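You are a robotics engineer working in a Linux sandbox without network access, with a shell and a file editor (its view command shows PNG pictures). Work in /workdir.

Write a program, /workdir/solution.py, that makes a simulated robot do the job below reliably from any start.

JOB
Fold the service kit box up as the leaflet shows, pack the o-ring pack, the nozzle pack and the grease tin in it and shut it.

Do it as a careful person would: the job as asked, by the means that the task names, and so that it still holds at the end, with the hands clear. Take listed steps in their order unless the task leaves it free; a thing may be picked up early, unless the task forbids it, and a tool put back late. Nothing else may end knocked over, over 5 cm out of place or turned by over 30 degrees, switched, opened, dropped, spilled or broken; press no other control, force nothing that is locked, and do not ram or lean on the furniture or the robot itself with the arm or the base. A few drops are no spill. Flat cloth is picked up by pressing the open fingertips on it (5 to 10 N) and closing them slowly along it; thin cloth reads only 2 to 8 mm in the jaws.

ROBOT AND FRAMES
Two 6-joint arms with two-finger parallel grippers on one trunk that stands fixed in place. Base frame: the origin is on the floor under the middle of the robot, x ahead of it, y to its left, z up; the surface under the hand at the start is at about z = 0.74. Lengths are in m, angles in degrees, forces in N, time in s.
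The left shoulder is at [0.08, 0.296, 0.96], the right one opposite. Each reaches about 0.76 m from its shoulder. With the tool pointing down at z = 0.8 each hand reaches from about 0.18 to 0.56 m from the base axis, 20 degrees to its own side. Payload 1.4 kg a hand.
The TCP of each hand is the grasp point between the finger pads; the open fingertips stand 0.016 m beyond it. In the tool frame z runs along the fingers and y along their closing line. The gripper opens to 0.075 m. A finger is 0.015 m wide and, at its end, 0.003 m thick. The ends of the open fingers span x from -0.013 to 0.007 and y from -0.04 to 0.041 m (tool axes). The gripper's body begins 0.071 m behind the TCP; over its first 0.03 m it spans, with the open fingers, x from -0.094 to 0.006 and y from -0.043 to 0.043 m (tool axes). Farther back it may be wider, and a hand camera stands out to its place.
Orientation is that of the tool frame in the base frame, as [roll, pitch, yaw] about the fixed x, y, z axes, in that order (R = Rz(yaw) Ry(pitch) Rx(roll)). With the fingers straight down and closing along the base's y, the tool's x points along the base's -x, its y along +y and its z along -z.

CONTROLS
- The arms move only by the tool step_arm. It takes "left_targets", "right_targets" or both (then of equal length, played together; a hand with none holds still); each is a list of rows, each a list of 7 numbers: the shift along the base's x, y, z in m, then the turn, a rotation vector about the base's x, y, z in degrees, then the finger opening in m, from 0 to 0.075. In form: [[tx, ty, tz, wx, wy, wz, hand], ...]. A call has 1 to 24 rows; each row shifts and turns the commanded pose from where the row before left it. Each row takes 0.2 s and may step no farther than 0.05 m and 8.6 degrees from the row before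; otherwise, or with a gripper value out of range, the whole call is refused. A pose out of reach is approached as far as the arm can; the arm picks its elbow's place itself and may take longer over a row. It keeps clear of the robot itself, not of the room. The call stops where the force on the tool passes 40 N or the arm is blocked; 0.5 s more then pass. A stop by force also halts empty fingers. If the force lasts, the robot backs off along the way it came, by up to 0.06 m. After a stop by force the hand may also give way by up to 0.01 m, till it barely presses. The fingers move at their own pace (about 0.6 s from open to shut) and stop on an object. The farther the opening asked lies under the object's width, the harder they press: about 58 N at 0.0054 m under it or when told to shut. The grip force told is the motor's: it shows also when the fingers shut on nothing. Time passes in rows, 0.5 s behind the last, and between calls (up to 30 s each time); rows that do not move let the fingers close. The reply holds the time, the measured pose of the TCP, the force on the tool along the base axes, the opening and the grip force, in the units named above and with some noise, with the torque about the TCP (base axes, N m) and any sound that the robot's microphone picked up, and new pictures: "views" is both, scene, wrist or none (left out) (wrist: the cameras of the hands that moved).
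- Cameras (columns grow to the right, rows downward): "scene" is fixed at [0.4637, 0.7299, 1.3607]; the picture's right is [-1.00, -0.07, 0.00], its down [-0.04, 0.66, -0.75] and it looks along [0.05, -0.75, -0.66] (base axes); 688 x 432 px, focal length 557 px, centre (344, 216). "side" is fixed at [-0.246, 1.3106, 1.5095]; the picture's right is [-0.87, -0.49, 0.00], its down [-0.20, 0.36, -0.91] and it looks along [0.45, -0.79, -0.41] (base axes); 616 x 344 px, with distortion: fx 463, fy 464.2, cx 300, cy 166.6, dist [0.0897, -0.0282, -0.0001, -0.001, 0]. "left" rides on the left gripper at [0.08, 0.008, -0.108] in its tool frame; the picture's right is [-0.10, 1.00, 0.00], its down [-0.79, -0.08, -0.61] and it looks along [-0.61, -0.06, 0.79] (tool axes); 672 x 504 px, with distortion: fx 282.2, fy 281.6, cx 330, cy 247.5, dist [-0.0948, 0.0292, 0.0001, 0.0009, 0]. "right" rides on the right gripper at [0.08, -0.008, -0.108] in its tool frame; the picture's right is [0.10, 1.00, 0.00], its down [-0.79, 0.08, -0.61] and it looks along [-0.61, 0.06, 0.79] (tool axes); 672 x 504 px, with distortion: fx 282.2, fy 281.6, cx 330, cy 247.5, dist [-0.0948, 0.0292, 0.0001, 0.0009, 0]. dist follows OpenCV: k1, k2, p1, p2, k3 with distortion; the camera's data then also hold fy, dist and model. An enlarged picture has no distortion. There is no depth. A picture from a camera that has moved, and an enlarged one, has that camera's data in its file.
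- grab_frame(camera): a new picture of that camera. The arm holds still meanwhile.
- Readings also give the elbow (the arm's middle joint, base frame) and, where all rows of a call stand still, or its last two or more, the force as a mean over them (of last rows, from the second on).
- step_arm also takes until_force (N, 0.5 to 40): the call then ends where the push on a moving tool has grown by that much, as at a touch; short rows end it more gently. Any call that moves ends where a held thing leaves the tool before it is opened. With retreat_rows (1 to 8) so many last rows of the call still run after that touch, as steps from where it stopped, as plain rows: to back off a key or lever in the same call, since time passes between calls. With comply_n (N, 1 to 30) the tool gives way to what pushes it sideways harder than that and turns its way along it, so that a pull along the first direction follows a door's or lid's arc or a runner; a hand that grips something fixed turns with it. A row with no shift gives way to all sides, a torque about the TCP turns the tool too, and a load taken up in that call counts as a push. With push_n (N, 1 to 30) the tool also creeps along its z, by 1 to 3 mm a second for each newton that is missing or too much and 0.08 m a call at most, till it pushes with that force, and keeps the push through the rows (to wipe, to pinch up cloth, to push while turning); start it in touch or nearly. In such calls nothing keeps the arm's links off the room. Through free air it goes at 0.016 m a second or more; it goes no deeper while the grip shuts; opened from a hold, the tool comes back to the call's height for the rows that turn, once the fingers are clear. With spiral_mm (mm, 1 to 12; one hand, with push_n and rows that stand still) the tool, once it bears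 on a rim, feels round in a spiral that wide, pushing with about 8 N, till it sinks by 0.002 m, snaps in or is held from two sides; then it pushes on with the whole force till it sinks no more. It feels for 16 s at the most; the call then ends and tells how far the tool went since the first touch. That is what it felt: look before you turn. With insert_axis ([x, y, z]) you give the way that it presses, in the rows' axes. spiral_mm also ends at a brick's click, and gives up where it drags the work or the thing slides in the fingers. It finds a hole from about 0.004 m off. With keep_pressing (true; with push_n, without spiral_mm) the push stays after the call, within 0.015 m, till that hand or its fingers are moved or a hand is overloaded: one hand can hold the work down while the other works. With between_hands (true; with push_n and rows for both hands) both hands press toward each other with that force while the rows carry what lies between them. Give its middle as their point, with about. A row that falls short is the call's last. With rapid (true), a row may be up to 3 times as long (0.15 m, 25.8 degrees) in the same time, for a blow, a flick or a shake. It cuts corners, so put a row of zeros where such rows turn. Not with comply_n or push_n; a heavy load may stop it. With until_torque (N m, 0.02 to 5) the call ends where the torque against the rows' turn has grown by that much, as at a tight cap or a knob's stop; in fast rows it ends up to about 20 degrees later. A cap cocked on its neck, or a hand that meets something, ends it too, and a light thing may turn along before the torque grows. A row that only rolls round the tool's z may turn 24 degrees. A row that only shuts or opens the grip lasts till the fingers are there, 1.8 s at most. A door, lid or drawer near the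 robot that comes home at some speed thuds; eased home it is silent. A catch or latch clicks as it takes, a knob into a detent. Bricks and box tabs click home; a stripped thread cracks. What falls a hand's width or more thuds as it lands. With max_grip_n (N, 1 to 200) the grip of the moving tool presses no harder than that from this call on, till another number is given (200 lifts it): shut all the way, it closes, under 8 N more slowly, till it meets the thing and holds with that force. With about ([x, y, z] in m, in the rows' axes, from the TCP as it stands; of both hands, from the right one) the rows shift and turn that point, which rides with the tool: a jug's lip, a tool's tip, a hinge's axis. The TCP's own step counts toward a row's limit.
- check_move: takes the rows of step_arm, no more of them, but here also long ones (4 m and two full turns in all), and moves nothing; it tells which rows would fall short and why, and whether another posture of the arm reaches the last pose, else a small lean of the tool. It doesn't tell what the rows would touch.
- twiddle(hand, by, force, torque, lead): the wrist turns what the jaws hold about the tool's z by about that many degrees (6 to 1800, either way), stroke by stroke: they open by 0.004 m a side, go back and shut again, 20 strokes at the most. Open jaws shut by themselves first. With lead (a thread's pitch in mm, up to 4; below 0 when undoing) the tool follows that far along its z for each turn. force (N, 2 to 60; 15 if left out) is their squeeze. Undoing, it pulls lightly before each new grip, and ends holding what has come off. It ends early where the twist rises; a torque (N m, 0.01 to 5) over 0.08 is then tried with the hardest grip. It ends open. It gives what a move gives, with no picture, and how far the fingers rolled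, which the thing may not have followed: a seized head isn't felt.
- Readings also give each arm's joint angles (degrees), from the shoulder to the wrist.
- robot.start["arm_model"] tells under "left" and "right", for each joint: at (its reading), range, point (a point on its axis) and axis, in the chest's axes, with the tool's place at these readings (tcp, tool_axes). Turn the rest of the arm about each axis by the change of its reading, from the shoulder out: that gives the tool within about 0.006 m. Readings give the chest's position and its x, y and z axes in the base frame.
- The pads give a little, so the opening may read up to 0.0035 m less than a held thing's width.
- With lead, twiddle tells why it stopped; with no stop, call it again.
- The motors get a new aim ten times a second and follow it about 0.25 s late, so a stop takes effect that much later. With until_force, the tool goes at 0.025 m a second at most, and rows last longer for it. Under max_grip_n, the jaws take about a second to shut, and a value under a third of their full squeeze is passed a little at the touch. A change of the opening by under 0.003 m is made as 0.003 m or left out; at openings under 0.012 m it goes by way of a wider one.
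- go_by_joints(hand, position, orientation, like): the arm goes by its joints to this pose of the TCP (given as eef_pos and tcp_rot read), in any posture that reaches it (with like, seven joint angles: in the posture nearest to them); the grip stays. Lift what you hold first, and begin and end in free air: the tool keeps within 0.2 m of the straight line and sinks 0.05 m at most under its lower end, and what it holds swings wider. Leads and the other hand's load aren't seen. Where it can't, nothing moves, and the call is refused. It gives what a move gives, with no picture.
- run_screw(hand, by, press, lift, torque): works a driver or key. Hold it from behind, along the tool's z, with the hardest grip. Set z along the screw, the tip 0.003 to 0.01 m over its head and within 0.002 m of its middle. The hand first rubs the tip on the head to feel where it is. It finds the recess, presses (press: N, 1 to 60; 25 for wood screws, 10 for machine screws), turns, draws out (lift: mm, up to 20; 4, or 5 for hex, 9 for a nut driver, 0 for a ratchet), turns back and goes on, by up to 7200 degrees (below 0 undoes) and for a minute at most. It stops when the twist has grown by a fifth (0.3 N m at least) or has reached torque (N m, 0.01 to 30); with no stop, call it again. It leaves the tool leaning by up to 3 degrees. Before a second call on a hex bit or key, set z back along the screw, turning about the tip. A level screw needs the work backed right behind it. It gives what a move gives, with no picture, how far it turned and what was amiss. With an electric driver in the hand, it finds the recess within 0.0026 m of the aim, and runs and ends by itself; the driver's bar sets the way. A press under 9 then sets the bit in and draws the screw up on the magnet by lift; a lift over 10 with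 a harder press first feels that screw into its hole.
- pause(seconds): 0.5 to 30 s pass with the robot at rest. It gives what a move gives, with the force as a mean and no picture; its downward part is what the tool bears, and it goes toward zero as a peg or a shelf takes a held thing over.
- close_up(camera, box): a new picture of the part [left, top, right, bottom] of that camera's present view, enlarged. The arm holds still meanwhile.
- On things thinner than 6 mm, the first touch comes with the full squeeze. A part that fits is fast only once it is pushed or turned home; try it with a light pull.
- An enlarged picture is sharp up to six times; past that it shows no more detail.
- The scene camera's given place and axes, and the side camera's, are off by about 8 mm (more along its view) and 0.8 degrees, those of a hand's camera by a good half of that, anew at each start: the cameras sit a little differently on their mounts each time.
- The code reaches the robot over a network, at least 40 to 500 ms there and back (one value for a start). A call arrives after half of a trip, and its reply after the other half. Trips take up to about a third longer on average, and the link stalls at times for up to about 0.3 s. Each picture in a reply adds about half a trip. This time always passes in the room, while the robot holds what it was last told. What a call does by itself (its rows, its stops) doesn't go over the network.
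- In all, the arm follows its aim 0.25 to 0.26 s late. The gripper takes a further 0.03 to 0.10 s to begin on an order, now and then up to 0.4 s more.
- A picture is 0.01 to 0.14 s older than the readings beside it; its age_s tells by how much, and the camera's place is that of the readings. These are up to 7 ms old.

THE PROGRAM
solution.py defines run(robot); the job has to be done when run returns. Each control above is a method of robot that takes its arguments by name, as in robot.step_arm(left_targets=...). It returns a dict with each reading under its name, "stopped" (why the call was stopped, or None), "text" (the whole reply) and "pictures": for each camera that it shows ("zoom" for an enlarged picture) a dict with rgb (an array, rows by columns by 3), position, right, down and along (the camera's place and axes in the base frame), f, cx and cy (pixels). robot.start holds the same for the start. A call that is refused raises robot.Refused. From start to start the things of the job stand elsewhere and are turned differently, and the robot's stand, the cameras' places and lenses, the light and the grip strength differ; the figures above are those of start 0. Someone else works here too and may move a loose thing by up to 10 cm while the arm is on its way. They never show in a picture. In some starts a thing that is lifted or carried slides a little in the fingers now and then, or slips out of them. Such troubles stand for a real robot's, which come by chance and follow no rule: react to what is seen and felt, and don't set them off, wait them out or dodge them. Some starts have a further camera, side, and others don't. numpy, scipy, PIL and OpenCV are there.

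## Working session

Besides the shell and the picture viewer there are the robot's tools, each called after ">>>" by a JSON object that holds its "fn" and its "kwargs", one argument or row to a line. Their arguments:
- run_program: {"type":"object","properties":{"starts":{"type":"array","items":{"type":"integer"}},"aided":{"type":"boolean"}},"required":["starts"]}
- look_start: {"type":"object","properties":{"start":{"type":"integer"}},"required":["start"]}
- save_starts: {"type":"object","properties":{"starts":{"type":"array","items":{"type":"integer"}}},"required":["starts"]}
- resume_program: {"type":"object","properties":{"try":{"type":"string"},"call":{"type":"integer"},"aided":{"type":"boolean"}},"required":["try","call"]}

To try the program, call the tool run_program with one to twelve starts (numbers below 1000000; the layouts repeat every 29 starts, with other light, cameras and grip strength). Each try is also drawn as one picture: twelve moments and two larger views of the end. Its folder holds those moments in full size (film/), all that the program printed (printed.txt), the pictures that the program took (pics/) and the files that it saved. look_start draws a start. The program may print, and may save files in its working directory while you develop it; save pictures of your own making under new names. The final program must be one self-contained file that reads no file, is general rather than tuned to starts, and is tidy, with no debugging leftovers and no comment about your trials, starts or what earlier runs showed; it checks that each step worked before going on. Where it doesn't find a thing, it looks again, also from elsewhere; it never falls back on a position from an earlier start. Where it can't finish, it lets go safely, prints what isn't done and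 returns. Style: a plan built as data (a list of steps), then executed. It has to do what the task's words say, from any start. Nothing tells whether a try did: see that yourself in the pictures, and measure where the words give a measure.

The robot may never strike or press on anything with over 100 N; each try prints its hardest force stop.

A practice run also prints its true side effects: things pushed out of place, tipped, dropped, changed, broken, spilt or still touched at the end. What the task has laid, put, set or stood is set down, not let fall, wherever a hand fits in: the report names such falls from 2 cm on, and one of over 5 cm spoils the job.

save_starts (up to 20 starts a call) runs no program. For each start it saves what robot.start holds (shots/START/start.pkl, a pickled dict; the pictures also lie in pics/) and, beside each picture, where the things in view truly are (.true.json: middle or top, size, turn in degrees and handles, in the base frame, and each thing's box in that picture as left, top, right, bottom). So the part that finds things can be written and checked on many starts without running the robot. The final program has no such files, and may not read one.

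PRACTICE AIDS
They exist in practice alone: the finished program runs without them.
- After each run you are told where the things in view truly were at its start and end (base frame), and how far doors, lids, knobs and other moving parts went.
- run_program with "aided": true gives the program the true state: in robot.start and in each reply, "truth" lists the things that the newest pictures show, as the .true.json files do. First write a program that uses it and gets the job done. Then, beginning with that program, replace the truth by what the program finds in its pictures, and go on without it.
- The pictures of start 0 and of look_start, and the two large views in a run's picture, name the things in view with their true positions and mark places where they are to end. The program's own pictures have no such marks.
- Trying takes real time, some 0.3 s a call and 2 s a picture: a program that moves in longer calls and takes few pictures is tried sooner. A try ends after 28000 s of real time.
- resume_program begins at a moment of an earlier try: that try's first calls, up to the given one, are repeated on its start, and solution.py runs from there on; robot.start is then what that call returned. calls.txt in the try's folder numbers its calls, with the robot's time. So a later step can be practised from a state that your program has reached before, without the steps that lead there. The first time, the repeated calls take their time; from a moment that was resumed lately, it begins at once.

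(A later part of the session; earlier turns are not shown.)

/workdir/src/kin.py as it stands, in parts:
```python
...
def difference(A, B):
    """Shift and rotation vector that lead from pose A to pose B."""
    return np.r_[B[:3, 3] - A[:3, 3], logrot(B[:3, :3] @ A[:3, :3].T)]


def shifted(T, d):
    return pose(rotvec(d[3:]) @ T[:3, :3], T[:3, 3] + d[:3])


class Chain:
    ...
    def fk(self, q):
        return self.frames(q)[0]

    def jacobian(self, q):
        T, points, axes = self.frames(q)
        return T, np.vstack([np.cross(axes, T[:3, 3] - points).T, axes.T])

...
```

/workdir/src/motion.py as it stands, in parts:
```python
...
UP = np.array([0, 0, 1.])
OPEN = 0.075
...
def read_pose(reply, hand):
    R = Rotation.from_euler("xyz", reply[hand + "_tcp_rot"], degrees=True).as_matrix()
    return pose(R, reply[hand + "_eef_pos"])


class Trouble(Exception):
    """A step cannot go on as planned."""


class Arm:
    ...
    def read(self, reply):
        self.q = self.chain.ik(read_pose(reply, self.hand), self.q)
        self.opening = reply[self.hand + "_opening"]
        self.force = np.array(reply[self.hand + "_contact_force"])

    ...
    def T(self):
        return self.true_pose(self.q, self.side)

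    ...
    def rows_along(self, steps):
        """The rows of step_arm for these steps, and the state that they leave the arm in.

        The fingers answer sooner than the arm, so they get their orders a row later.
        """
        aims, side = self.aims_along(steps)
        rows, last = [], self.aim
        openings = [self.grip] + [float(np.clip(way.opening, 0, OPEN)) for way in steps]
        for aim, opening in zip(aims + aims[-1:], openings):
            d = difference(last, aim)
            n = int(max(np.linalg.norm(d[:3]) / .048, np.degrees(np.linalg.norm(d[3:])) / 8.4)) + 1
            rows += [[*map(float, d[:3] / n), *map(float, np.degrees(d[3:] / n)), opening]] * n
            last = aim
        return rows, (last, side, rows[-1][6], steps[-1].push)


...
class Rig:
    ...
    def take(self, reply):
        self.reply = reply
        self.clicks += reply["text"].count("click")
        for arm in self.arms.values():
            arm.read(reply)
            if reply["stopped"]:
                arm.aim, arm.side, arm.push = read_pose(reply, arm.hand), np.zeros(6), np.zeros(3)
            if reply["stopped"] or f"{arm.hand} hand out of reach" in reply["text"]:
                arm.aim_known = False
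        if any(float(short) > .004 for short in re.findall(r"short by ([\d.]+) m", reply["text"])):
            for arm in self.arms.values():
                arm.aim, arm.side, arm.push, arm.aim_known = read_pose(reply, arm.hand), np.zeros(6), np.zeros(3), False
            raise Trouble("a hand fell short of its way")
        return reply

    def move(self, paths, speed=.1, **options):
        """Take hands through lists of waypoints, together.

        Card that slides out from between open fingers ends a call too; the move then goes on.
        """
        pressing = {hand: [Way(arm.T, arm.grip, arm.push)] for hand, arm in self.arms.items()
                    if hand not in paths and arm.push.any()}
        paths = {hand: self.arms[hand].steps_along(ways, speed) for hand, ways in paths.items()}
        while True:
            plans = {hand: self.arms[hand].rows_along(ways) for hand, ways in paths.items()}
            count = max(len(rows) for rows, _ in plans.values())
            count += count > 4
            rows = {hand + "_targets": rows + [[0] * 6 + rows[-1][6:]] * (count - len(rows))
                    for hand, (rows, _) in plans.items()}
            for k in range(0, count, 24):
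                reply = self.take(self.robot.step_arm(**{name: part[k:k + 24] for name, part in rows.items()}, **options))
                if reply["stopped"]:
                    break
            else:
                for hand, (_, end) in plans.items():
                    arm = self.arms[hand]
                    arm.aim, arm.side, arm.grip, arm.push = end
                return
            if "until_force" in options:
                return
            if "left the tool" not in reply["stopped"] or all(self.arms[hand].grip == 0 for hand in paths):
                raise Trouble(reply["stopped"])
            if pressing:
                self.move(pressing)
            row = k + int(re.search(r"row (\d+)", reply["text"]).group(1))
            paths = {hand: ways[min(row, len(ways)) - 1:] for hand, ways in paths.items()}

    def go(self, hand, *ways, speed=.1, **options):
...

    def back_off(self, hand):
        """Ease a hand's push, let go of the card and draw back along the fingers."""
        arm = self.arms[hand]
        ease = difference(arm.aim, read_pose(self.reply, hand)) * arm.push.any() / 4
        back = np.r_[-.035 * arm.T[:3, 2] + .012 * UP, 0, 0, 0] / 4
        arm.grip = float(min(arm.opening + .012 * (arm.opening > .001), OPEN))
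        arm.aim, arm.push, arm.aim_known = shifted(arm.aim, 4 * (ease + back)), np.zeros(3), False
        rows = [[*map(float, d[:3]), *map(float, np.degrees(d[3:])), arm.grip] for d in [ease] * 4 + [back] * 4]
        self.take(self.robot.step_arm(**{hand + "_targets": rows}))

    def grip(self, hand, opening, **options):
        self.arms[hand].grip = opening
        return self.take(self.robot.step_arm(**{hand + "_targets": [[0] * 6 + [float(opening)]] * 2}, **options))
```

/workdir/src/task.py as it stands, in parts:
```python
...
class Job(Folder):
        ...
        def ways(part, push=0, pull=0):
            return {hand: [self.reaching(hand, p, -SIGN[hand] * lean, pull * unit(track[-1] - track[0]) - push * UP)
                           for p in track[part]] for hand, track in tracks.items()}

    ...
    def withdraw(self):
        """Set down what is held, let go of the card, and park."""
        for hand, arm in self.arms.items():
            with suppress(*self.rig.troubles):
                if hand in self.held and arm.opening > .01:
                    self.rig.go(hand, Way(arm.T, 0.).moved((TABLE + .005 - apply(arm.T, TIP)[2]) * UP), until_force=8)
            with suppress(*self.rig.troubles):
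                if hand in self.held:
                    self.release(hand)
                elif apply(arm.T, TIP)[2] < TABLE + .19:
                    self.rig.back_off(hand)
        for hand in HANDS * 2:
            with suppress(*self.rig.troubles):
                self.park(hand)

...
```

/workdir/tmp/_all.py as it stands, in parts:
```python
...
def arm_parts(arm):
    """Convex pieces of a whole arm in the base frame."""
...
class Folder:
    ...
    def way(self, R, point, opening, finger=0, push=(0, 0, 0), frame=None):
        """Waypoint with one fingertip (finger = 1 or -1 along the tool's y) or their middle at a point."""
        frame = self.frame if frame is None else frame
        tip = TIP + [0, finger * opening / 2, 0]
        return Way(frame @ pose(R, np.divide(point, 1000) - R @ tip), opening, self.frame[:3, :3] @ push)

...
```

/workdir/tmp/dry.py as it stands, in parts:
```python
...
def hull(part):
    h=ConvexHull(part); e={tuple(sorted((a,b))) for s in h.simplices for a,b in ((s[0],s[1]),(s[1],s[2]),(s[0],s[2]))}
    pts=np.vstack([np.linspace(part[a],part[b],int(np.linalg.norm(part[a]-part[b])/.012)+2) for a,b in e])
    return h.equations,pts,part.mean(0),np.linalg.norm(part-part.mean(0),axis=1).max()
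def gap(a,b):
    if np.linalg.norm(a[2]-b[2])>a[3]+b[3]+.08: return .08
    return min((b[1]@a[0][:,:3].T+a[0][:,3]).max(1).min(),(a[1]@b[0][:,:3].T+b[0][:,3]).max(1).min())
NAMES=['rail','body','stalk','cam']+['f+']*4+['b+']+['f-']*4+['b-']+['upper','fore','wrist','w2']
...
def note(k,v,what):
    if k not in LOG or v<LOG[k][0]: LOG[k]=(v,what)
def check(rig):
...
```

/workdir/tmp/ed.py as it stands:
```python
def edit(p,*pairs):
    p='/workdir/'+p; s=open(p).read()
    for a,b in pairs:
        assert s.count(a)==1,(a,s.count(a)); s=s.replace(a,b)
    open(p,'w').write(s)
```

```bash
cd /workdir && cat src/find.py; cat tmp/dry2.py; cat tmp/lg.sh; ls tmp; nproc
```

```text
# ---------------------------------------------------------------- looking

BOARD = block((-150, 145), (-450, 450), (780, 830))
PARK = {hand: tool_at(leaning(-16 * s, 10), np.array([.28, .24 * s, .955])) for hand, s in SIGN.items()}
TABLE_TOP = block(np.arange(340, 640, 15), np.arange(-400, 250, 15), TABLE * 1000)
CAMERAS = ("scene", *HANDS)


def ramp(x, zero, one):
    return np.clip((x - zero) / (one - zero), 0, 1)


# Colours are judged by the logarithms of red, green and blue over those of the table.

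def dark_blue(r, g, b):
    return ramp(b - 1.15 * r, .55, .75)


def yellow(r, g, b):
    return ramp(g - b, .1, .45)


def red(r, g, b):
    return ramp(r - g, .15, .45)


class Thing:
    """A thing to pack: its size, its colour, its place in the box, and where it was last seen."""

    def __init__(self, name, size, colour, berth):
        self.name, self.size, self.colour, self.berth = name, np.divide(size, 1000), colour, berth
        self.round = size[0] == size[1]
        self.T = None
        self.aside = np.zeros(3)

    def outside(self, points):
        """How far points, given in the thing's own frame, lie outside its outline."""
        if self.round:
            return np.linalg.norm(points[..., :2], axis=-1) - self.size[0] / 2
        return (np.abs(points[..., :2]) - self.size[:2] / 2).max(-1)

    def corners(self, margin=0):
        x, y, z = self.size * 1000
        return apply(self.T, block((-x / 2 - margin, x / 2 + margin), (-y / 2 - margin, y / 2 + margin), (0, z)))

    def find(self, views, centre, reach):
        """Look for the thing within reach of a point, standing at its level. Tells whether it is there."""
        tints = [self.colour(*view.tints).astype(np.float32) for view in views]
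        for tint, view in zip(tints, views):
            tint[view.hidden > 0] = np.nan
        yaws = np.arange(0, 1 if self.round else 180, 10)
        for cell in (.003, .001):
            n, m = int(reach / cell), int(.06 / cell)
            grid = np.arange(-n - m, n + m + 1) * cell
            maps = np.array([np.minimum(*[view.from_above(tint, centre[0] + grid, centre[1] + grid, centre[2] + z)
                                          for z in (0, self.size[2])]) for view, tint in zip(views, tints)])
            seen = np.nansum(maps, 0) / np.maximum(np.isfinite(maps).sum(0), 1)
            around = np.stack(np.broadcast_arrays(grid[n:-n, None], grid[None, n:-n], 0), -1)
            matches = []
            for yaw in yaws:
                d = self.outside(around @ rz(yaw)) / cell
                inside = np.clip(.5 - d, 0, 1)
                ring = np.clip(.5 + .008 / cell - d, 0, 1) - inside
                matches.append(cv2.filter2D(seen, -1, inside / inside.sum() - 1.6 * ring / ring.sum())[m:-m, m:-m])
            a, i, j = np.unravel_index(np.argmax(matches), np.shape(matches))
            centre, reach, yaw = centre + np.array([i - n, j - n, 0]) * cell, .006, yaws[a]
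            yaws = yaws if self.round else yaw + np.arange(-9, 10, 1.5)
        self.match = np.max(matches)
        if self.match > .42:
            self.T = pose(rz(yaw), centre)
        return self.match > .42


class Eyes:
    """The scene camera and the hands' cameras, with what their given poses are off by."""

    def __init__(self, rig):
        self.rig = rig
        self.whole = {camera: View(rig.robot.start["pictures"][camera]) for camera in CAMERAS}
        self.corrections = dict.fromkeys(CAMERAS, np.eye(4))
        self.table = {}

    def given_pose(self, camera):
        return self.rig.arms[camera].camera if camera in HANDS else self.whole[camera].told

    def pose_of(self, camera):
        """The corrections of a hand's camera hold for its parking pose."""
        away = camera in HANDS and np.linalg.norm(difference(self.rig.arms[camera].T, PARK[camera])) > .04
        return self.given_pose(camera) if away else self.corrections[camera] @ self.given_pose(camera)

    def take(self, camera, points=None):
        """A new picture, enlarged to these points, with the robot masked."""
        if points is None:
            picture = self.rig.robot.grab_frame(camera=camera)["pictures"][camera]
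        else:
            whole = self.whole[camera]
            u = np.clip(whole.project(points, self.pose_of(camera)), 0, whole.size)
            half = whole.size / 2 * np.clip((np.ptp(u, axis=0) / whole.size).max(), 1 / 6, 1)
            middle = np.clip((u.min(0) + u.max(0)) / 2, half, whole.size - half)
            part = np.r_[middle - half, middle + half].round().astype(int).tolist()
            picture = self.rig.robot.close_up(camera=camera, box=part)["pictures"]["zoom"]
        view = View(picture)
        if camera in HANDS:
            arm = self.rig.arms[camera]
            arm.q = arm.chain.ik(view.told @ inv(arm.told_mount), arm.q)
        view.T = self.pose_of(camera)
        parts = [BOARD, *[part for arm in self.rig.arms.values() for part in arm_parts(arm)]]
        view.hidden = silhouette(view, parts, int(view.f[0] * (.025 if camera in HANDS else .012)))
        view.tints = self.tints(camera, view)
        return view

    def tints(self, camera, view):
        light = np.log(cv2.GaussianBlur(view.rgb.astype(np.float32), (0, 0), .8) + 8)
        u = view.project(TABLE_TOP)
        x, y = u[view.shows(u)].astype(int).T
        brown = light[y, x][light[y, x, 0] - light[y, x, 2] > .4]
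        if len(brown) > 30 or camera not in self.table:
            self.table[camera] = np.median(brown if len(brown) else light.reshape(-1, 3), 0)
        return np.moveaxis(light - self.table[camera], -1, 0)

    def aligned(self, camera, box, slack):
        """A new picture with its camera fitted to the flat blank, or None if it shows too little of that."""
        view = self.take(camera, None if camera in HANDS else extent(box, slack + .02))
        given, turn = view.T, .06 if camera in HANDS else .015
        for tilt in ((0, 0), (1, 0), (-1, 0), (0, 1), (0, -1)):
            view.T = shifted(given, turn * np.r_[0, 0, 0, tilt, 0])
            if slack > .02:
                view.T = box.T @ inv(search_card([view], box, slack, 12).T) @ view.T
            fit_card([view], box, np.zeros(6), {}, [[.015] * 3 + [turn] * 3], [.016, .012, .008, .005, .003, .002, .0012])
            hits = agreement([view], box)
            if share(hits) > .75 and hits.sum() > 70:
                return view

    def register(self, box):
        """Make all cameras agree on the flat blank, the hands being parked."""
        for camera in CAMERAS:
            view = self.aligned(camera, box, .05)
            if view:
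                self.corrections[camera] = view.T @ inv(self.given_pose(camera))


def outline_points(box):
    return np.vstack([apply(F, np.c_[PANELS[name][3], np.zeros(len(PANELS[name][3]))] / 1000)
                      for name, F in box.frames().items()])


def extent(box, margin):
    """Points that bound the card, with a margin round it."""
    return (outline_points(box)[:, None] + block((-1000, 1000), (-1000, 1000), (0, 1000)) * margin).reshape(-1, 3)


def follow_card(views, box, before, creases):
    """The card as the views show it, and the share of its edges that they bear out.

    box is what is expected, before the angles that were last seen, and creases the ranges of
    those that were worked on since, from the floor outward.
    """
    place, cameras = [.01, .01, 0, 0, 0, .05], [[.0006] * 3 + [.002] * 3] * len(views)
    starts = [view.T for view in views]
    steady, loose = ~edges_carried_by(creases), dict.fromkeys(HINGES, 3)

    def fit(box, bends, radii, among=True):
        for view, T in zip(views, starts):
            view.T = T
        box = fit_card(views, box, place, bends, cameras, radii, among)
        box.hits = agreement(views, box, among)
        return box

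    def scanned(box):
        for k, (crease, (low, high)) in enumerate(creases.items()):
            later = [] if crease == "wall top" else list(creases)[k + 1:]
            box = scan_crease(views, box, crease, np.arange(low, high + 1, 3), ~edges_carried_by(later))
        return box

    def best(boxes):
        return max(boxes, key=lambda box: 2 * box.hits.sum() - len(box.hits))

    placed = [fit(box, loose, [.008, .005, .003, .002], steady)]
    for reach, turn in ((.04, 10), (.14, 40), (.22, 100)):
        if share(best(placed).hits) < .75:
            placed.append(fit(search_card(views, box, reach, turn, steady), loose, [.008, .005, .003, .002], steady))
    box = best(placed)
    guesses = [box, scanned(box), scanned(box.bent({crease: before[crease] for crease in creases}))] if creases else [box]
    box = best([fit(guess, loose | dict.fromkeys(creases, 8), [.004, .003, .002, .0015]) for guess in guesses])
    return box, share(box.hits)
"""Dry run of the folding steps: python dry2.py homex [dx dy dyaw]"""
import dry
from dry import *
SWEEP=[]; STAND=[]
_check=dry.check
def check2(rig):
    _check(rig)
    for a in rig.arms.values():
        parts=arm_parts(a)
        for p in parts[:14]:
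            s=hull(p)[1]; SWEEP.append(s[s[:,2]<TABLE+.024])
        s=np.vstack([hull(p)[1] for p in parts]); s=s[(s[:,2]<.875)&(s[:,0]>.33)]
        if len(s): note('stand',s[:,1].min()+.415,a.hand)
        s=np.vstack([hull(p)[1] for p in parts]); s=s[(s[:,2]<.772)]
        if len(s): note('shirt',.32-s[:,1].max(),a.hand)
        s=np.vstack([hull(p)[1] for p in parts]); note('leaf',(.643+(s[:,2]-.74)*.3-s[:,0]).min(),a.hand)
dry.check=check2
def main(hx,dx=0,dy=0,dyaw=0,quiet=False):
    n,job=U(open('/workdir/runs/054_start12/ck_5.pkl','rb')).load(); job.rig.robot=Robot()
    job.seen=dict.fromkeys(HINGES,0.); job.home=pose(None,(0,0,TABLE)); job.box=Box(pose(rz(dyaw),(hx+dx,dy,TABLE)))
    for a in job.arms.values(): a.aim_known=True
    def carry(self,hand,target,lift=.006):
        b0=self.box.T; _carry(self,hand,pose(target[:3,:3]@rz(dyaw),target[:3,3]+[dx,dy,0]),lift); m=pose(None,(.058,0,0)); d=difference(b0@m,self.box.T@m)
        for t in np.linspace(0,1,12): SWEEP.append(outline_points(Box(shifted(b0@m,d*t)@inv(m),self.box.angles)))
    A.Folder.carry=carry
    for k,step in enumerate(plan(job)):
        if k<6 or step.name.startswith('pack') or step.done(): continue
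        t=getattr(A,'CLOCK',0)
        try: step.act(); job.park(*HANDS)
        except Trouble as e: print('TROUBLE',step.name,e,traceback.format_exc().split('\n')[3:7:2]); job.park(*HANDS)
        SWEEP.append(outline_points(job.box))
        if quiet:
            for key in [key for key,(v,w) in LOG.items() if v>(.004 if key[0]=='j' else .004) or key=='table']: del LOG[key]
        if LOG or not quiet: dry.rep(None,None,f'{k} {step.name} {A.CLOCK-t:.0f}s')
    return job
_carry=A.Folder.carry
if __name__=='__main__':
    job=main(*map(float,sys.argv[1:])); print('time',A.CLOCK)
    P=np.vstack(SWEEP); P=P[P[:,2]<TABLE+.024]; h=cv2.convexHull(np.float32(P[:,:2]-job.home[:2,3])*1000)
    print(cv2.approxPolyDP(h,4,True)[:,0].round().tolist())
#!/bin/bash
# lg.sh run [from-step]
sed -n "/^\[${2:-0}\]/,\$p" /workdir/runs/$1/log.txt | grep -v "^cost" | sed 's/ cpu[0-9.]*//; s/trust/tr/; s/; the commanded pose is now the measured one//; s/ tilt0\b//g; s/ (the readings are from after the stop)//; s/   */ /g' | cut -c1-${3:-210}
_all.py
a.png
an1.py
an2.py
an3.py
b.png
ba.pkl
ba.py
ba2.pkl
ba2.py
c1.py
cal.py
d1.txt
d2.txt
dry.py
dry2.py
dry3.py
ed.py
env.py
fm.py
fr.py
geom.py
k1.py
k2.py
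lay.py
lay2.py
lay3.py
leaflet.png
lg.sh
lib.py
m.png
mont.py
p1.py
plot.py
rect.png
rect.py
src_052
survey.png
survey.py
t1.py
t2.py
t3.py
v1.py
v2.py
v3.py
v4.py
w1.py
w2.py
w3.py
2
```

```bash
cd /workdir && cat runs/059_start9/log.txt | cut -c1-260; tmp/lg.sh 057_start9 0 220 | tail -70
```

```text
  call 493 ['stopped in row 3 (left hand): the held thing left the tool; the commanded pose is now the measured one']
    over [-0.2 48.  19.1] F[-0.3 -0.5 -3.6] o21.8 IW=57 WT=98 FW=89 RFE=91 LFE=90 RBE=91 LBE=85 RS=91 LS=90 box[9.9 7.1 1. ] 1 t0
    23 [-0.8 69.6 17. ] F[-0.3  0.1 -2.8] o26.3 IW=52 FW=89 WT=98 RFE=91 LFE=90 RBE=91 LBE=85 RS=91 LS=90 box[9.9 7.1 1. ] 1 t0
    at [ 0.2 70.5 16.8] F[ 0.1 -0.1 -1.3] o26.3 IW=52 FW=89 WT=98 RFE=91 LFE=90 RBE=91 LBE=85 RS=91 LS=90 box[9.9 7.1 1. ] 1 t0
    pinch 45.0 [-0.  59.5 16.6] F[-0.  -0.4 -1.4] o19.3 IW=73 FW=91 WT=87 RFE=91 LFE=91 RBE=91 LBE=85 RS=89 LS=89 box[9.9 7.1 1. ] 1 t0
    push [-0.9 65.5 15.2] F[  0.3  -0.3 -13.2] o8.7 IW=107 FW=90 WT=73 RFE=90 LFE=90 RBE=91 LBE=85 RS=88 LS=88 box[9.9 7.1 1. ] 1 t0
  call 508 ['heard: click, click']
    ease 17.7 [-0.7 65.2 14.5] F[  0.3  -0.2 -12.8] o9.0 IW=100 FW=90 WT=81 RFE=90 LFE=90 RBE=91 LBE=85 RS=89 LS=89 box[9.9 7.1 1. ] 1 t0
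    ease 10.4 [-0.6 65.4 12.3] F[ -0.   -0.  -12.2] o9.5 IW=100 FW=90 WT=81 RFE=90 LFE=90 RBE=91 LBE=85 RS=89 LS=89 box[9.9 7.1 1. ] 1 t0
    ease 5.0 [-0.8 65.2  1.8] F[-0.4  0.7 -7.2] o9.5 FW=90 IW=96 WT=84 RFE=90 LFE=90 RBE=91 LBE=85 RS=89 LS=89 box[9.9 7.1 1. ] 1 t0
    open [-0.4 69.3  2.6] F[-0.1 -0.9 -0.5] o18.5 FW=90 IW=96 WT=84 RFE=90 LFE=90 RBE=91 LBE=85 RS=89 LS=89 box[9.9 7.1 1. ] 1 t0
    pinch 51.2 [ 1.2 66.7 16.3] F[-0.2 -0.3 -0.2] o8.7 IW=96 FW=90 WT=85 RFE=90 LFE=90 RBE=91 LBE=85 RS=89 LS=89 box[9.9 7.1 1. ] 1 t0
    push [ 0.  65.4 15.1] F[  0.1  -0.1 -13.6] o8.7 IW=96 FW=90 WT=85 RFE=90 LFE=90 RBE=91 LBE=85 RS=89 LS=89 box[9.9 7.1 1. ] 1 t0
    ease 17.2 [ 0.  65.5 15.1] F[  0.   -0.1 -13.6] o9.0 IW=96 FW=90 WT=85 RFE=90 LFE=90 RBE=91 LBE=85 RS=89 LS=89 box[9.9 7.1 1. ] 1 t0
    ease 10.8 [ 0.  65.4 14.8] F[ -0.   -0.1 -13.5] o9.2 IW=96 FW=90 WT=85 RFE=90 LFE=90 RBE=91 LBE=85 RS=89 LS=89 box[9.9 7.1 1. ] 1 t0
    ease 5.5 [-0.4 65.8  2.5] F[ 0.1  0.5 -6.7] o9.5 FW=90 IW=92 WT=89 RFE=90 LFE=90 RBE=91 LBE=85 RS=89 LS=89 box[9.9 7.1 1. ] 1 t0
    open [-0.3 69.7  2.8] F[-0.1 -0.8 -0.3] o18.2 FW=89 IW=92 WT=89 RFE=90 LFE=90 RBE=91 LBE=85 RS=89 LS=89 box[9.9 7.1 1. ] 1 t0
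  look545 cpu0.7 t1085 trust0.82 box[375.4  50.9] -89.1 FW=90 WT=83 IW=96 LS=89 LFE=89 LBE=83 RS=89 RFE=89 RBE=89 || off[7.6 7.1] 0.8 true: WT=88 IW=91 !o-r[-4.6  2.9] 1 m0.66 tilt0 !noz[5.4 2.9] 1 m0.80 tilt0
 grease tin m0.81 [ 604. -100. 740.] 0
[2] clear the blank's way call 30 real70
 grease tin m0.78 [606. -98. 740.] 0
 look45 t64 tr0.99 box[451.2 65. ] 27.6 || off[2.8 9. ] 1.0 true: !o-r[-3.8 -2. ] 1 m0.74 !noz[5.2 1. ] 0 m0.83
 grease tin m0.76 [ 449. -144. 740.] 0
 look66 t93 tr0.99 box[451.2 65. ] 27.6 || off[2.8 9. ] 1.0 true: !o-r[-3.8 -2. ] 1 m0.74 !noz[5.2 1. ] 0 m0.83 !gre[4.2 3. ] 0 m0.77
[3] lay the blank straight call 66 real145
 look80 t121 tr0.99 box[369.7 -7. ] 7.3 || off[4.3 7. ] 1.4 true: !o-r[-5.3 -0. ] 1 m0.75 !noz[4.7 2. ] 0 m0.84 !gre[3.7 3. ] 0 m0.76
 look93 t145 tr0.98 box[373. -1.9] 3.7 || off[4. 6.9] 1.4 true: !o-r[-6. 1.1] 1 m0.76 !noz[4. 2.1] 2 m0.85 !gre[4. 3.1] 0 m0.77
 look109 t172 tr0.98 box[372.9 -1.8] 3.5 || off[4.1 6.8] 1.1 true: !o-r[-5.1 1.2] 1 m0.76 !noz[3.9 2.2] 2 m0.84 !gre[3.9 3.2] 0 m0.77
 look122 t195 tr0.98 box[373.1 -1.7] 3.3 || off[4.9 7.7] 1.3 true: !o-r[-6.9 1.3] 1 m0.76
 look135 t219 tr0.98 box[373.4 -1.4] 3.0 || off[4.6 7.4] 1.0 true: !o-r[-6.6 1.6] 1 m0.75
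[4] make room for folding call 135 real342
 o-ring pack m0.65 [389. 267. 740.] 120
 look152 t245 tr0.98 box[373.6 -1.1] 3.0 || off[4.4 7.1] 1.0 true: !o-r[-6.4 2.9] 1 m0.73 !noz[3.6 1.9] 2 m0.85
 nozzle pack m0.74 [ 431. -250. 740.] 78
 look169 t271 tr0.98 box[373.4 -0.8] 3.0 || off[4.6 6.8] 1.0 true: !o-r[-6.6 3.2] 1 m0.72 !noz[4.4 3.2] 1 m0.81
[5] calibrate close to the blank call 169 real414
 survey [12, 12] [1, 1] [0.5 0.3 0.4 0.3 0.6 0.8 0.3 1. 0.8 0.2 0.5 0.8 0.4 0.2 0.2 0.6 0.8 0.8 0.4 1.5 0.6 0.3 0.6 0.9]
 surveyed t327 tr0.98 box[369.2 -1.3] 3.2 || off[8.8 7.3] 0.8 true: !o-r[-10.8 2.7] 1 m0.72
 look211 t327 tr0.99 box[369.2 -1.3] 3.2 || off[8.8 7.3] 0.8 true: !o-r[-5.8 2.7] 1 m0.73 !noz[3.2 3.7] 1 m0.79 !gre[1.2 3.7] 0 m0.76
[6] lift the right side call 211 real500
 look231 t379 tr0.99 box[368. -5.2] 3.6 RS=8 || off[8. 8.2] 1.0 true: !o-r[-5. 1.8] 1 m0.71
[7] lift the left side call 231 real579
 look265 t481 tr0.91 box[363.5 -8.2] 3.7 LS=11 RS=82 || off[8.5 7.2] 0.8 true: !o-r[-5.5 3.8] 1 m0.70 !noz[2.5 6.8] 1 m0.78 !gre[0.5 5.8] 0 m0.72
[9] stand the left side up call 265 real755
 look291 t550 tr0.86 box[364. -8.8] 3.6 LS=83 RS=82 || off[9. 7.8] 1.0 true: !o-r[-6. 1.2] 1 m0.72 !noz[1. 4.2] 1 m0.78
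[10] fold the left front ear in call 291 real813
 look312 t614 tr0.86 box[365.9 -11.4] 3.3 LS=84 LFE=85 RS=83 || off[8.1 7.4] 0.7 true: !o-r[-4.1 1.6] 1 m0.71 !noz[3.9 2.6] 1 m0.81
[11] fold the left back ear in call 312 real870
 look334 t679 tr0.88 box[365.3 -12.4] 3.3 LS=84 LFE=85 LBE=87 RS=82 || off[8.7 7.4] 0.7 true: !o-r[-5.7 2.6] 1 m0.72 !noz[2.3 3.6] 1 m0.79 !gre[1.3 3.6] 0 m0.76
[12] fold the right front ear in call 334 real916
 look358 t746 tr0.88 box[365.4 -9.7] 3.6 LS=83 LFE=85 LBE=87 RS=84 RFE=90 || off[8.6 6.7] 0.9 true: !o-r[-4.6 2.3] 1 m0.73
[13] fold the right back ear in call 358 real964
 look382 t813 tr0.89 box[365.7 -8.4] 4.0 LS=83 LFE=85 LBE=87 RS=84 RFE=90 RBE=91 || off[8.3 7.4] 1.1 true: !o-r[-4.3 1.6] 1 m0.73 !noz[3.7 1.6] -0 m0.81
[14] turn the front to the left call 382 real1011
 look397 t840 tr0.88 box[362.1 43.1] -89.3 LS=83 LFE=85 LBE=86 RS=84 RFE=90 RBE=90 || off[6.9 5.9] 1.0 true: !o-r[-3.9 4.1] 1 m0.72 !noz[5.1 5.1] 1 m0.75 !gre[3.1 4.1] 0 m0.74
 look413 t868 tr0.86 box[371. 49.2] -89.8 LS=83 LFE=85 LBE=86 RS=83 RFE=90 RBE=90 || off[7. 6.8] 1.0 true: !o-r[-4. 3.2] 1 m0.71 !noz[4. 4.2] 1 m0.74
[15] lift the front wall call 413 real1050
 look433 t912 tr0.87 box[370.4 47.4] -89.8 FW=13 LS=83 LFE=85 LBE=86 RS=83 RFE=90 RBE=90 || off[7.6 6.6] 1.0 true: !o-r[-4.6 3.4] 1 m0.71 !noz[4.4 3.4] -0 m0.79 !gre[3.4 4.4] 0 m0.75
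[16] bend the front wall's top call 433 real1079
 look462 t983 tr0.85 box[374.1 50.9] -89.3 FW=12 WT=64 LS=83 LFE=89 LBE=84 RS=83 RFE=89 RBE=90 || off[6.9 7.1] 1.0 true: !o-r[-3.9 2.9] 1 m0.56 !noz[5.1 2.9] -0 m0.80 !gre[4.1 2.9] 0 m0.75
[17] lock the front wall call 462 real1134
 look511 t1057 tr0.79 box[376.2 48.9] -89.2 FW=91 WT=82 IW=96 LS=88 LFE=89 LBE=83 RS=88 RFE=89 RBE=88 || off[6.8 7.1] 0.9 true: WT=70 IW=108 RBE=91 !o-r[-3.8 4.9] 1 m0.62 !noz[5.2 3.9] 1 m0.80 !gre[4.2 3.9] 0 m0.75
[18] bring the left wing within reach call 511 real1191
 look524 t1078 tr0.70 box[368.3 128.3] -90.5 FW=91 WT=82 IW=96 LS=86 LFE=89 LBE=83 RS=87 RFE=89 RBE=89 || off[5.7 6.7] 1.1 true: IW=58 WT=59 FW=53 !noz[5.3 4.3] 1 m0.82 !gre[3.3 5.3] 0 m0.78
[19] raise the back wall and fold the left wing call 524 real1206
raise the back wall and fold the left wing: the pictures do not show the box clearly
[20] bring the right wing within reach call 557 real1265
bring the right wing within reach: the pictures do not show the box clearly
[21] fold the right wing call 573 real1288
fold the right wing: the pictures do not show the box clearly
[22] bring the tuck within reach call 604 real1376
bring the tuck within reach: the pictures do not show the box clearly
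[23] fold the tuck call 620 real1421
fold the tuck: the pictures do not show the box clearly
[24] bring the box between the hands call 649 real1523
bring the box between the hands: the pictures do not show the box clearly
[25] pack the o-ring pack call 665 real1563
 o-ring pack m0.77 [520. 251. 740.] 0
pack the o-ring pack: the pictures do not show the box clearly
[26] pack the nozzle pack call 691 real1626
 nozzle pack m0.85 [ 418. -326. 740.] 0
pack the nozzle pack: the pictures do not show the box clearly
[27] pack the grease tin call 715 real1684
 grease tin m0.74 [ 523. -273. 740.] 0
pack the grease tin: the pictures do not show the box clearly
[28] shut the box call 743 real1753
shut the box: the pictures do not show the box clearly
end call 788 real1870
```

```bash
cd /workdir && tmp/lg.sh 057_start6 14 420 | head -30; cat tmp/dry.py; cat tmp/ed.py tmp/lib.py
```

```text
[14] turn the front to the left call 302 real925
 look318 t718 tr0.84 box[371.2 46.2] -89.8 LS=84 LFE=90 LBE=89 RS=83 RFE=85 RBE=89 || off[ 3.8 -10.2] -1.4 true: !o-r[ 3.2 -4.8] -2 m0.51 !noz[-10.8 -5.8] -2 m0.76 !gre[-8.8 -4.8] 0 m0.75
[15] lift the front wall call 318 real944
 call 330 ['left hand out of reach, approached as far as the arm can: row 10 (row 10: the arm would meet the other arm; short by 0.004 m and 2.0 degrees)']
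 look338 t763 tr0.84 box[370.6 45.9] -89.8 LS=84 LFE=90 LBE=89 RS=83 RFE=85 RBE=89 || off[ 4.4 -9.9] -1.4 true: !o-r[ 2.6 -5.1] -0 m0.51 !noz[-9.4 -7.1] -0 m0.79 !gre[-8.4 -5.1] 0 m0.75
 call 350 ['left hand out of reach, approached as far as the arm can: row 9 (row 9: the arm would meet the other arm; short by 0.011 m and 2.0 degrees)']
lift the front wall: a hand fell short of its way
 call 351 ['left hand out of reach, approached as far as the arm can: row 5 (row 5: the arm would meet the other arm; short by 0.012 m and 0.0 degrees)']
 call 353 ['left hand out of reach, approached as far as the arm can: row 2 (row 2: the arm would meet the other arm; short by 0.034 m and 1.0 degrees)']
 call 354 ['right hand out of reach, approached as far as the arm can: row 3 (row 3: the arm would meet the other arm; short by 0.01 m and 0.0 degrees)']
 call 355 ['left hand out of reach, approached as far as the arm can: row 3 (row 3: the arm would meet the other arm; short by 0.026 m and 0.0 degrees)']
 call 356 ['right hand out of reach, approached as far as the arm can: row 4 (row 4: the arm would meet the other arm; short by 0.032 m and 0.0 degrees)']
 call 357 ['right hand out of reach, approached as far as the arm can: row 2 (row 2: the arm would meet the other arm; short by 0.02 m and 1.0 degrees)']
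lift the front wall: a hand fell short of its way
 call 376 ['left hand out of reach, approached as far as the arm can: row 11 (row 11: the arm would meet the other arm; short by 0.01 m and 2.0 degrees)']
lift the front wall: a hand fell short of its way
 call 377 ['left hand out of reach, approached as far as the arm can: row 5 (row 5: the arm would meet the other arm; short by 0.012 m and 0.0 degrees)']
 call 382 ['heard: thud']
lift the front wall: the pictures do not show the box clearly
FAILED lift the front wall
"""Offline dry run: python dry.py exp/eNN.py  (kinematics and clearances only)"""
import sys
from lib import *
import _all as A
from scipy.spatial import ConvexHull
def hull(part):
    h=ConvexHull(part); e={tuple(sorted((a,b))) for s in h.simplices for a,b in ((s[0],s[1]),(s[1],s[2]),(s[0],s[2]))}
    pts=np.vstack([np.linspace(part[a],part[b],int(np.linalg.norm(part[a]-part[b])/.012)+2) for a,b in e])
    return h.equations,pts,part.mean(0),np.linalg.norm(part-part.mean(0),axis=1).max()
def gap(a,b):
    if np.linalg.norm(a[2]-b[2])>a[3]+b[3]+.08: return .08
    return min((b[1]@a[0][:,:3].T+a[0][:,3]).max(1).min(),(a[1]@b[0][:,:3].T+b[0][:,3]).max(1).min())
NAMES=['rail','body','stalk','cam']+['f+']*4+['b+']+['f-']*4+['b-']+['upper','fore','wrist','w2']
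LOG={}
def note(k,v,what):
    if k not in LOG or v<LOG[k][0]: LOG[k]=(v,what)
def check(rig):
    P={h:arm_parts(a) for h,a in rig.arms.items()}; H={h:[hull(p) for p in P[h]] for h in P}
    for i,a in enumerate(H['left']):
        for j,b in enumerate(H['right']): note('arms',gap(a,b),NAMES[i]+'/'+NAMES[j])
    for h in P:
        for n,p in zip(NAMES,P[h]):
            if n[0]!='f' or n=='fore': note('table',p[:,2].min()-TABLE,h+n)
            if n not in('upper','fore'):
                s=hull(p)[1]; d=np.hypot(np.maximum(s[:,0]-.145,0),np.maximum(s[:,2]-.83,0))
                note('board',d.min()-(.022 if n not in('cam','stalk') else .005),h+n)
        a=rig.arms[h]; room=np.degrees(np.minimum(a.q-a.chain.limits[:,0],a.chain.limits[:,1]-a.q)); note('joint '+h,room.min()/1000,room.argmin()+1)
class Robot:
    Refused=Exception
    def __init__(s,start=None): s.start=start
    def pause(s,**k): return dict(text='',stopped=None)
    def grab_frame(s,**k): return dict(text='',stopped=None,truth=[])
def move(self,paths,speed=.1,**o):
    dense={h:self.arms[h].steps_along(w,speed) for h,w in paths.items()}
    plans={h:self.arms[h].rows_along(w) for h,w in dense.items()}
    n=max(map(len,dense.values()))
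    for k in range(n):
        for h,d in dense.items():
            a=self.arms[h]; w=d[min(k,len(d)-1)]; a.side=np.zeros(6); a.q=a.joints_for(w.T,a.q); a.opening=a.grip=w.opening; a.push=w.push; note('lean '+h,.025-np.linalg.norm(difference(a.T,w.T)[3:])*.0573,'')
        if k%3==0 or k==n-1: check(self)
    for h in paths: self.arms[h].aim=plans[h][1][0]
    A.CLOCK=getattr(A,'CLOCK',0)+n*.2+1.2
    return True
def grip(self,h,o,**k): self.arms[h].opening=self.arms[h].grip=o
def rep(rig,box,tag,*a,**k):
    print(tag,' '.join(f'{k}={25-v*1000 if k[:4]=="lean" else v*1000:.0f}({w})' for k,(v,w) in LOG.items() if v<(.012 if k[0]=="j" else .08 if k=="arms" else .0245))); LOG.clear()
A.Rig.reset=lambda s,h,T:None; A.Rig.take=lambda s,r:r; A.Rig.move=move; A.Rig.grip=grip; A.rep=rep; A.save=lambda *a:None; A.zoom=lambda *a:None; A.handzoom=A.zoom; A.tbox=lambda rig,box,*a,**k:box; A.DRY=True
if hasattr(A,'Folder'): A.Folder.look=lambda self,*a,**k:None
if __name__=='__main__':
    exec(open('/workdir/'+sys.argv[1]).read(),A.__dict__); A.run(Robot()); rep(None,None,'end'); print('time',A.CLOCK)
def edit(p,*pairs):
    p='/workdir/'+p; s=open(p).read()
    for a,b in pairs:
        assert s.count(a)==1,(a,s.count(a)); s=s.replace(a,b)
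    open(p,'w').write(s)
import sys,os,glob,json
_src=''.join(open('/workdir/'+f).read() for f in ['src/kin.py','src/card.py','src/vision.py','src/motion.py','src/body.py','src/track.py','src/find.py','src/work.py','src/task.py','exp/dev.py'])
open('/workdir/tmp/_all.py','w').write(_src)
sys.path.insert(0,'/workdir/tmp')
from _all import *
from builtins import print
sys.modules['_all'].print=lambda *a,**k:print(*a)
```

```bash
cd /workdir && sed -n 326,358p runs/057_start6/calls.txt | cut -c1-330; grep -rh "out of reach" runs/*/printed.txt runs/*/log.txt 2>/dev/null | sed 's/.*out of reach/out of reach/' | cut -c1-220 | sort | uniq | awk 'NR%4==0' | head -20
```

```text
326 735.9 s step_arm
327 737.0 s step_arm
328 738.1 s step_arm
329 740.8 s step_arm
330 743.5 s step_arm
331 752.2 s pause
332 755.9 s step_arm
333 760.6 s step_arm
334 761.6 s go_by_joints
335 762.7 s step_arm
336 762.9 s close_up
337 763.2 s close_up
338 763.5 s close_up
339 767.7 s step_arm
340 769.6 s step_arm
341 770.7 s step_arm
342 771.8 s step_arm
343 774.5 s step_arm
344 777.4 s step_arm
345 779.3 s step_arm
346 780.4 s step_arm
347 781.5 s step_arm
348 782.6 s step_arm
349 785.3 s step_arm
350 787.8 s step_arm
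351 789.5 s step_arm
352 791.8 s step_arm
353 792.9 s step_arm
354 794.2 s step_arm
355 795.5 s step_arm
356 797.0 s step_arm
357 798.2 s step_arm
358 800.5 s step_arm
out of reach, approached as far as the arm can: row 1 (row 1: the arm can't take that pose from this posture; short by 0.008 m and 5.0 degrees)"]
out of reach, approached as far as the arm can: row 1 (row 1: the arm can't take that pose from this posture; short by 0.036 m and 5.0 degrees)"]
out of reach, approached as far as the arm can: row 10 (row 10: the arm would meet the other arm; short by 0.004 m and 2.0 degrees)']
out of reach, approached as far as the arm can: row 19 (row 19: the arm would me']
out of reach, approached as far as the arm can: row 2 (row 2: the arm would meet the other arm; short by 0.02 m and 1.0 degrees)']
out of reach, approached as far as the arm can: row 3 (row 3: the arm would meet the other arm; short by 0.026 m and 0.0 degrees)']
out of reach, approached as far as the arm can: row 7 (row 7: the arm would meet the other arm; short by 0.007 m and 1.0 degrees)']
```

```bash
cd /workdir/tmp && cat > e1.py <<'EOF'
from ed import edit
edit('src/motion.py',
('''            if reply["stopped"] or f"{arm.hand} hand out of reach" in reply["text"]:
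                arm.aim_known = False
        if any(float(short) > .004 for short in re.findall(r"short by ([\\d.]+) m", reply["text"])):
            for arm in self.arms.values():
                arm.aim, arm.side, arm.push, arm.aim_known = read_pose(reply, arm.hand), np.zeros(6), np.zeros(3), False
            raise Trouble("a hand fell short of its way")
        return reply
''','''            if reply["stopped"] or f"{arm.hand} hand out of reach" in reply["text"]:
                arm.aim_known = False

    def play(self, rows, **options):
        """Give hands their rows, equally many each. Tells how many were played till the end or a stop."""
        played = 0
        while played < min(map(len, rows.values())):
            parts = {hand + "_targets": part[played:played + 24] for hand, part in rows.items()}
            reply = self.robot.step_arm(**parts, **options)
            last = re.search(r"(?:stopped in|arm can:) row (\\d+)", reply["text"])
            count = int(last.group(1)) if last else 24
            for hand, part in rows.items():
                arm = self.arms[hand]
                for row in part[played:played + count]:
                    arm.aim, arm.grip = shifted(arm.aim, np.r_[row[:3], np.radians(row[3:6])]), row[6]
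            played += count
            self.take(reply)
            if any(float(short) > .005 for short in re.findall(r"short by ([\\d.]+) m", reply["text"])):
                raise Trouble("a hand fell short of its way")
            if reply["stopped"]:
                break
        return played
'''),
('''            rows = {hand + "_targets": rows + [[0] * 6 + rows[-1][6:]] * (count - len(rows))
                    for hand, (rows, _) in plans.items()}
            for k in range(0, count, 24):
                reply = self.take(self.robot.step_arm(**{name: part[k:k + 24] for name, part in rows.items()}, **options))
                if reply["stopped"]:
                    break
            else:
                for hand, (_, end) in plans.items():
                    arm = self.arms[hand]
                    arm.aim, arm.side, arm.grip, arm.push = end
                return
            if "until_force" in options:
                return
            if "left the tool" not in reply["stopped"] or all(self.arms[hand].grip == 0 for hand in paths):
                raise Trouble(reply["stopped"])
            if pressing:
                self.move(pressing)
            row = k + int(re.search(r"row (\\d+)", reply["text"]).group(1))
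            paths = {hand: ways[min(row, len(ways)) - 1:] for hand, ways in paths.items()}
''','''            played = self.play({hand: rows + [[0] * 6 + rows[-1][6:]] * (count - len(rows))
                                for hand, (rows, _) in plans.items()}, **options)
            stopped = self.reply["stopped"]
            if not stopped:
                for hand, (_, sides) in plans.items():
                    self.arms[hand].side, self.arms[hand].push = sides, paths[hand][-1].push
            if not stopped or "until_force" in options:
                return
            if "left the tool" not in stopped or all(self.arms[hand].grip == 0 for hand in paths):
                raise Trouble(stopped)
            if pressing:
                self.move(pressing)
            paths = {hand: ways[min(played, len(ways)) - 1:] for hand, ways in paths.items()}
'''),
('''        """The rows of step_arm for these steps, and the state that they leave the arm in.
''','''        """The rows of step_arm for these steps, and the sides that they leave the joints on.
'''),
('''        return rows, (last, side, rows[-1][6], steps[-1].push)''','''        return rows, side'''),
('''    def back_off(self, hand):
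        """Ease a hand's push, let go of the card and draw back along the fingers."""
        arm = self.arms[hand]
        ease = difference(arm.aim, read_pose(self.reply, hand)) * arm.push.any() / 4
        back = np.r_[-.035 * arm.T[:3, 2] + .012 * UP, 0, 0, 0] / 4
        arm.grip = float(min(arm.opening + .012 * (arm.opening > .001), OPEN))
        arm.aim, arm.push, arm.aim_known = shifted(arm.aim, 4 * (ease + back)), np.zeros(3), False
        rows = [[*map(float, d[:3]), *map(float, np.degrees(d[3:])), arm.grip] for d in [ease] * 4 + [back] * 4]
        self.take(self.robot.step_arm(**{hand + "_targets": rows}))

    def grip(self, hand, opening, **options):
        self.arms[hand].grip = opening
        return self.take(self.robot.step_arm(**{hand + "_targets": [[0] * 6 + [float(opening)]] * 2}, **options))
''','''    def ease(self):
        """Bring the aims back to where the hands are, so that they push no more."""
        rows = {}
        for hand, arm in self.arms.items():
            rows[hand] = [row_for(difference(arm.aim, arm.chain.fk(arm.q + arm.SAG)) / 6, arm.grip)] * 6
            arm.side, arm.push = np.zeros(6), np.zeros(3)
        self.play(rows)

    def back_off(self, hand):
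        """Let go of the card and draw back along the fingers."""
        arm = self.arms[hand]
        self.grip(hand, min(arm.opening + .012 * (arm.opening > .001), OPEN), max_grip_n=200)
        self.play({hand: [row_for(np.r_[-.035 * arm.T[:3, 2] + .012 * UP, 0, 0, 0] / 4, arm.grip)] * 4})

    def grip(self, hand, opening, **options):
        self.play({hand: [row_for(np.zeros(6), opening)] * 2}, **options)
'''),
('''            rows += [[*map(float, d[:3] / n), *map(float, np.degrees(d[3:] / n)), opening]] * n
''','''            rows += [row_for(d / n, opening)] * n
'''),
('''        openings = [self.grip] + [float(np.clip(way.opening, 0, OPEN)) for way in steps]
        for aim, opening in zip(aims + aims[-1:], openings):
''','''        for aim, opening in zip(aims + aims[-1:], [self.grip] + [way.opening for way in steps]):
'''),
('''class Trouble(Exception):''','''def row_for(d, opening):
    return np.r_[d[:3], np.degrees(d[3:]), np.clip(opening, 0, OPEN)].tolist()


class Trouble(Exception):'''),
)
edit('src/task.py',
('''        for hand, arm in self.arms.items():
            with suppress(*self.rig.troubles):
                if hand in self.held and''','''        with suppress(*self.rig.troubles):
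            self.rig.ease()
        for hand, arm in self.arms.items():
            with suppress(*self.rig.troubles):
                if hand in self.held and'''))
EOF
python3 e1.py
python3 - <<'EOF'
import re
s=open('/workdir/tmp/dry.py').read()
s=s.replace("""        if k%3==0 or k==n-1: check(self)
    for h in paths: self.arms[h].aim=plans[h][1][0]
""","""        if k%3==0 or k==n-1:
            check(self)
            if any(a.push.any() for a in self.arms.values()):
                q={h:a.q for h,a in self.arms.items()}
                for a in self.arms.values():
                    e=a.chain.jacobian(a.q)[1][:3].T@a.push/a.STIFFNESS; a.q=a.q+e/max(np.abs(e).max()/a.MOST_LEAD,1)
                H={h:[hull(p) for p in arm_parts(a)] for h,a in self.arms.items()}
                for i,a in enumerate(H['left']):
                    for j,b in enumerate(H['right']): note('aims',gap(a,b),NAMES[i]+'/'+NAMES[j])
                for h in q: self.arms[h].q=q[h]
    for h in paths: self.arms[h].aim=self.arms[h].chain.fk(self.arms[h].q)
""").replace('.08 if k=="arms"','.05 if k in("arms","aims")')
open('/workdir/tmp/dry.py','w').write(s)
EOF
grep -n "rig.grip(" ../src/*.py | grep "= *self.rig.grip\|return self.rig.grip"; time python3 dry2.py .375
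```

```text
6 lift the right side 35s arms=22(f-/wrist) joint left=5(4) aims=16(f-/wrist)
7 lift the left side 63s table=20(rightrail)
9 stand the left side up 34s table=20(leftrail)
10 fold the left front ear in 42s arms=15(rail/f+) aims=22(b-/f+)
11 fold the left back ear in 42s arms=10(rail/f-) aims=24(f-/f-)
12 fold the right front ear in 42s arms=15(f-/rail) aims=21(f-/b+)
13 fold the right back ear in 42s arms=10(f+/rail) aims=24(f+/f+)
14 turn the front to the left 18s 
15 lift the front wall 27s arms=21(f-/rail) aims=15(f-/wrist)
16 bend the front wall's top 42s shirt=5(left)
17 lock the front wall 41s arms=32(rail/rail)
18 bring the left wing within reach 11s 
19 raise the back wall and fold the left wing 33s arms=29(wrist/f-) aims=26(wrist/f-)
20 bring the right wing within reach 11s 
21 fold the right wing 31s arms=31(wrist/f+) board=17(rightrail) joint right=12(3) aims=29(wrist/f+)
22 bring the tuck within reach 11s 
23 fold the tuck 23s 
24 bring the box between the hands 11s 
28 shut the box 50s arms=37(f+/f+) table=20(rightrail) board=21(rightcam) joint right=9(4) stand=-14(right) aims=22(f+/f+)
time 608.4000000000004
[[422.0, 257.0], [378.0, 252.0], [254.0, 179.0], [214.0, 135.0], [191.0, 78.0], [185.0, 15.0], [189.0, -17.0], [291.0, -288.0], [330.0, -286.0], [469.0, -234.0], [536.0, -201.0], [595.0, -156.0], [619.0, -128.0], [655.0, -66.0], [655.0, 66.0], [469.0, 234.0]]
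real	1m30.384s
user	1m30.121s
sys	0m0.360s
```

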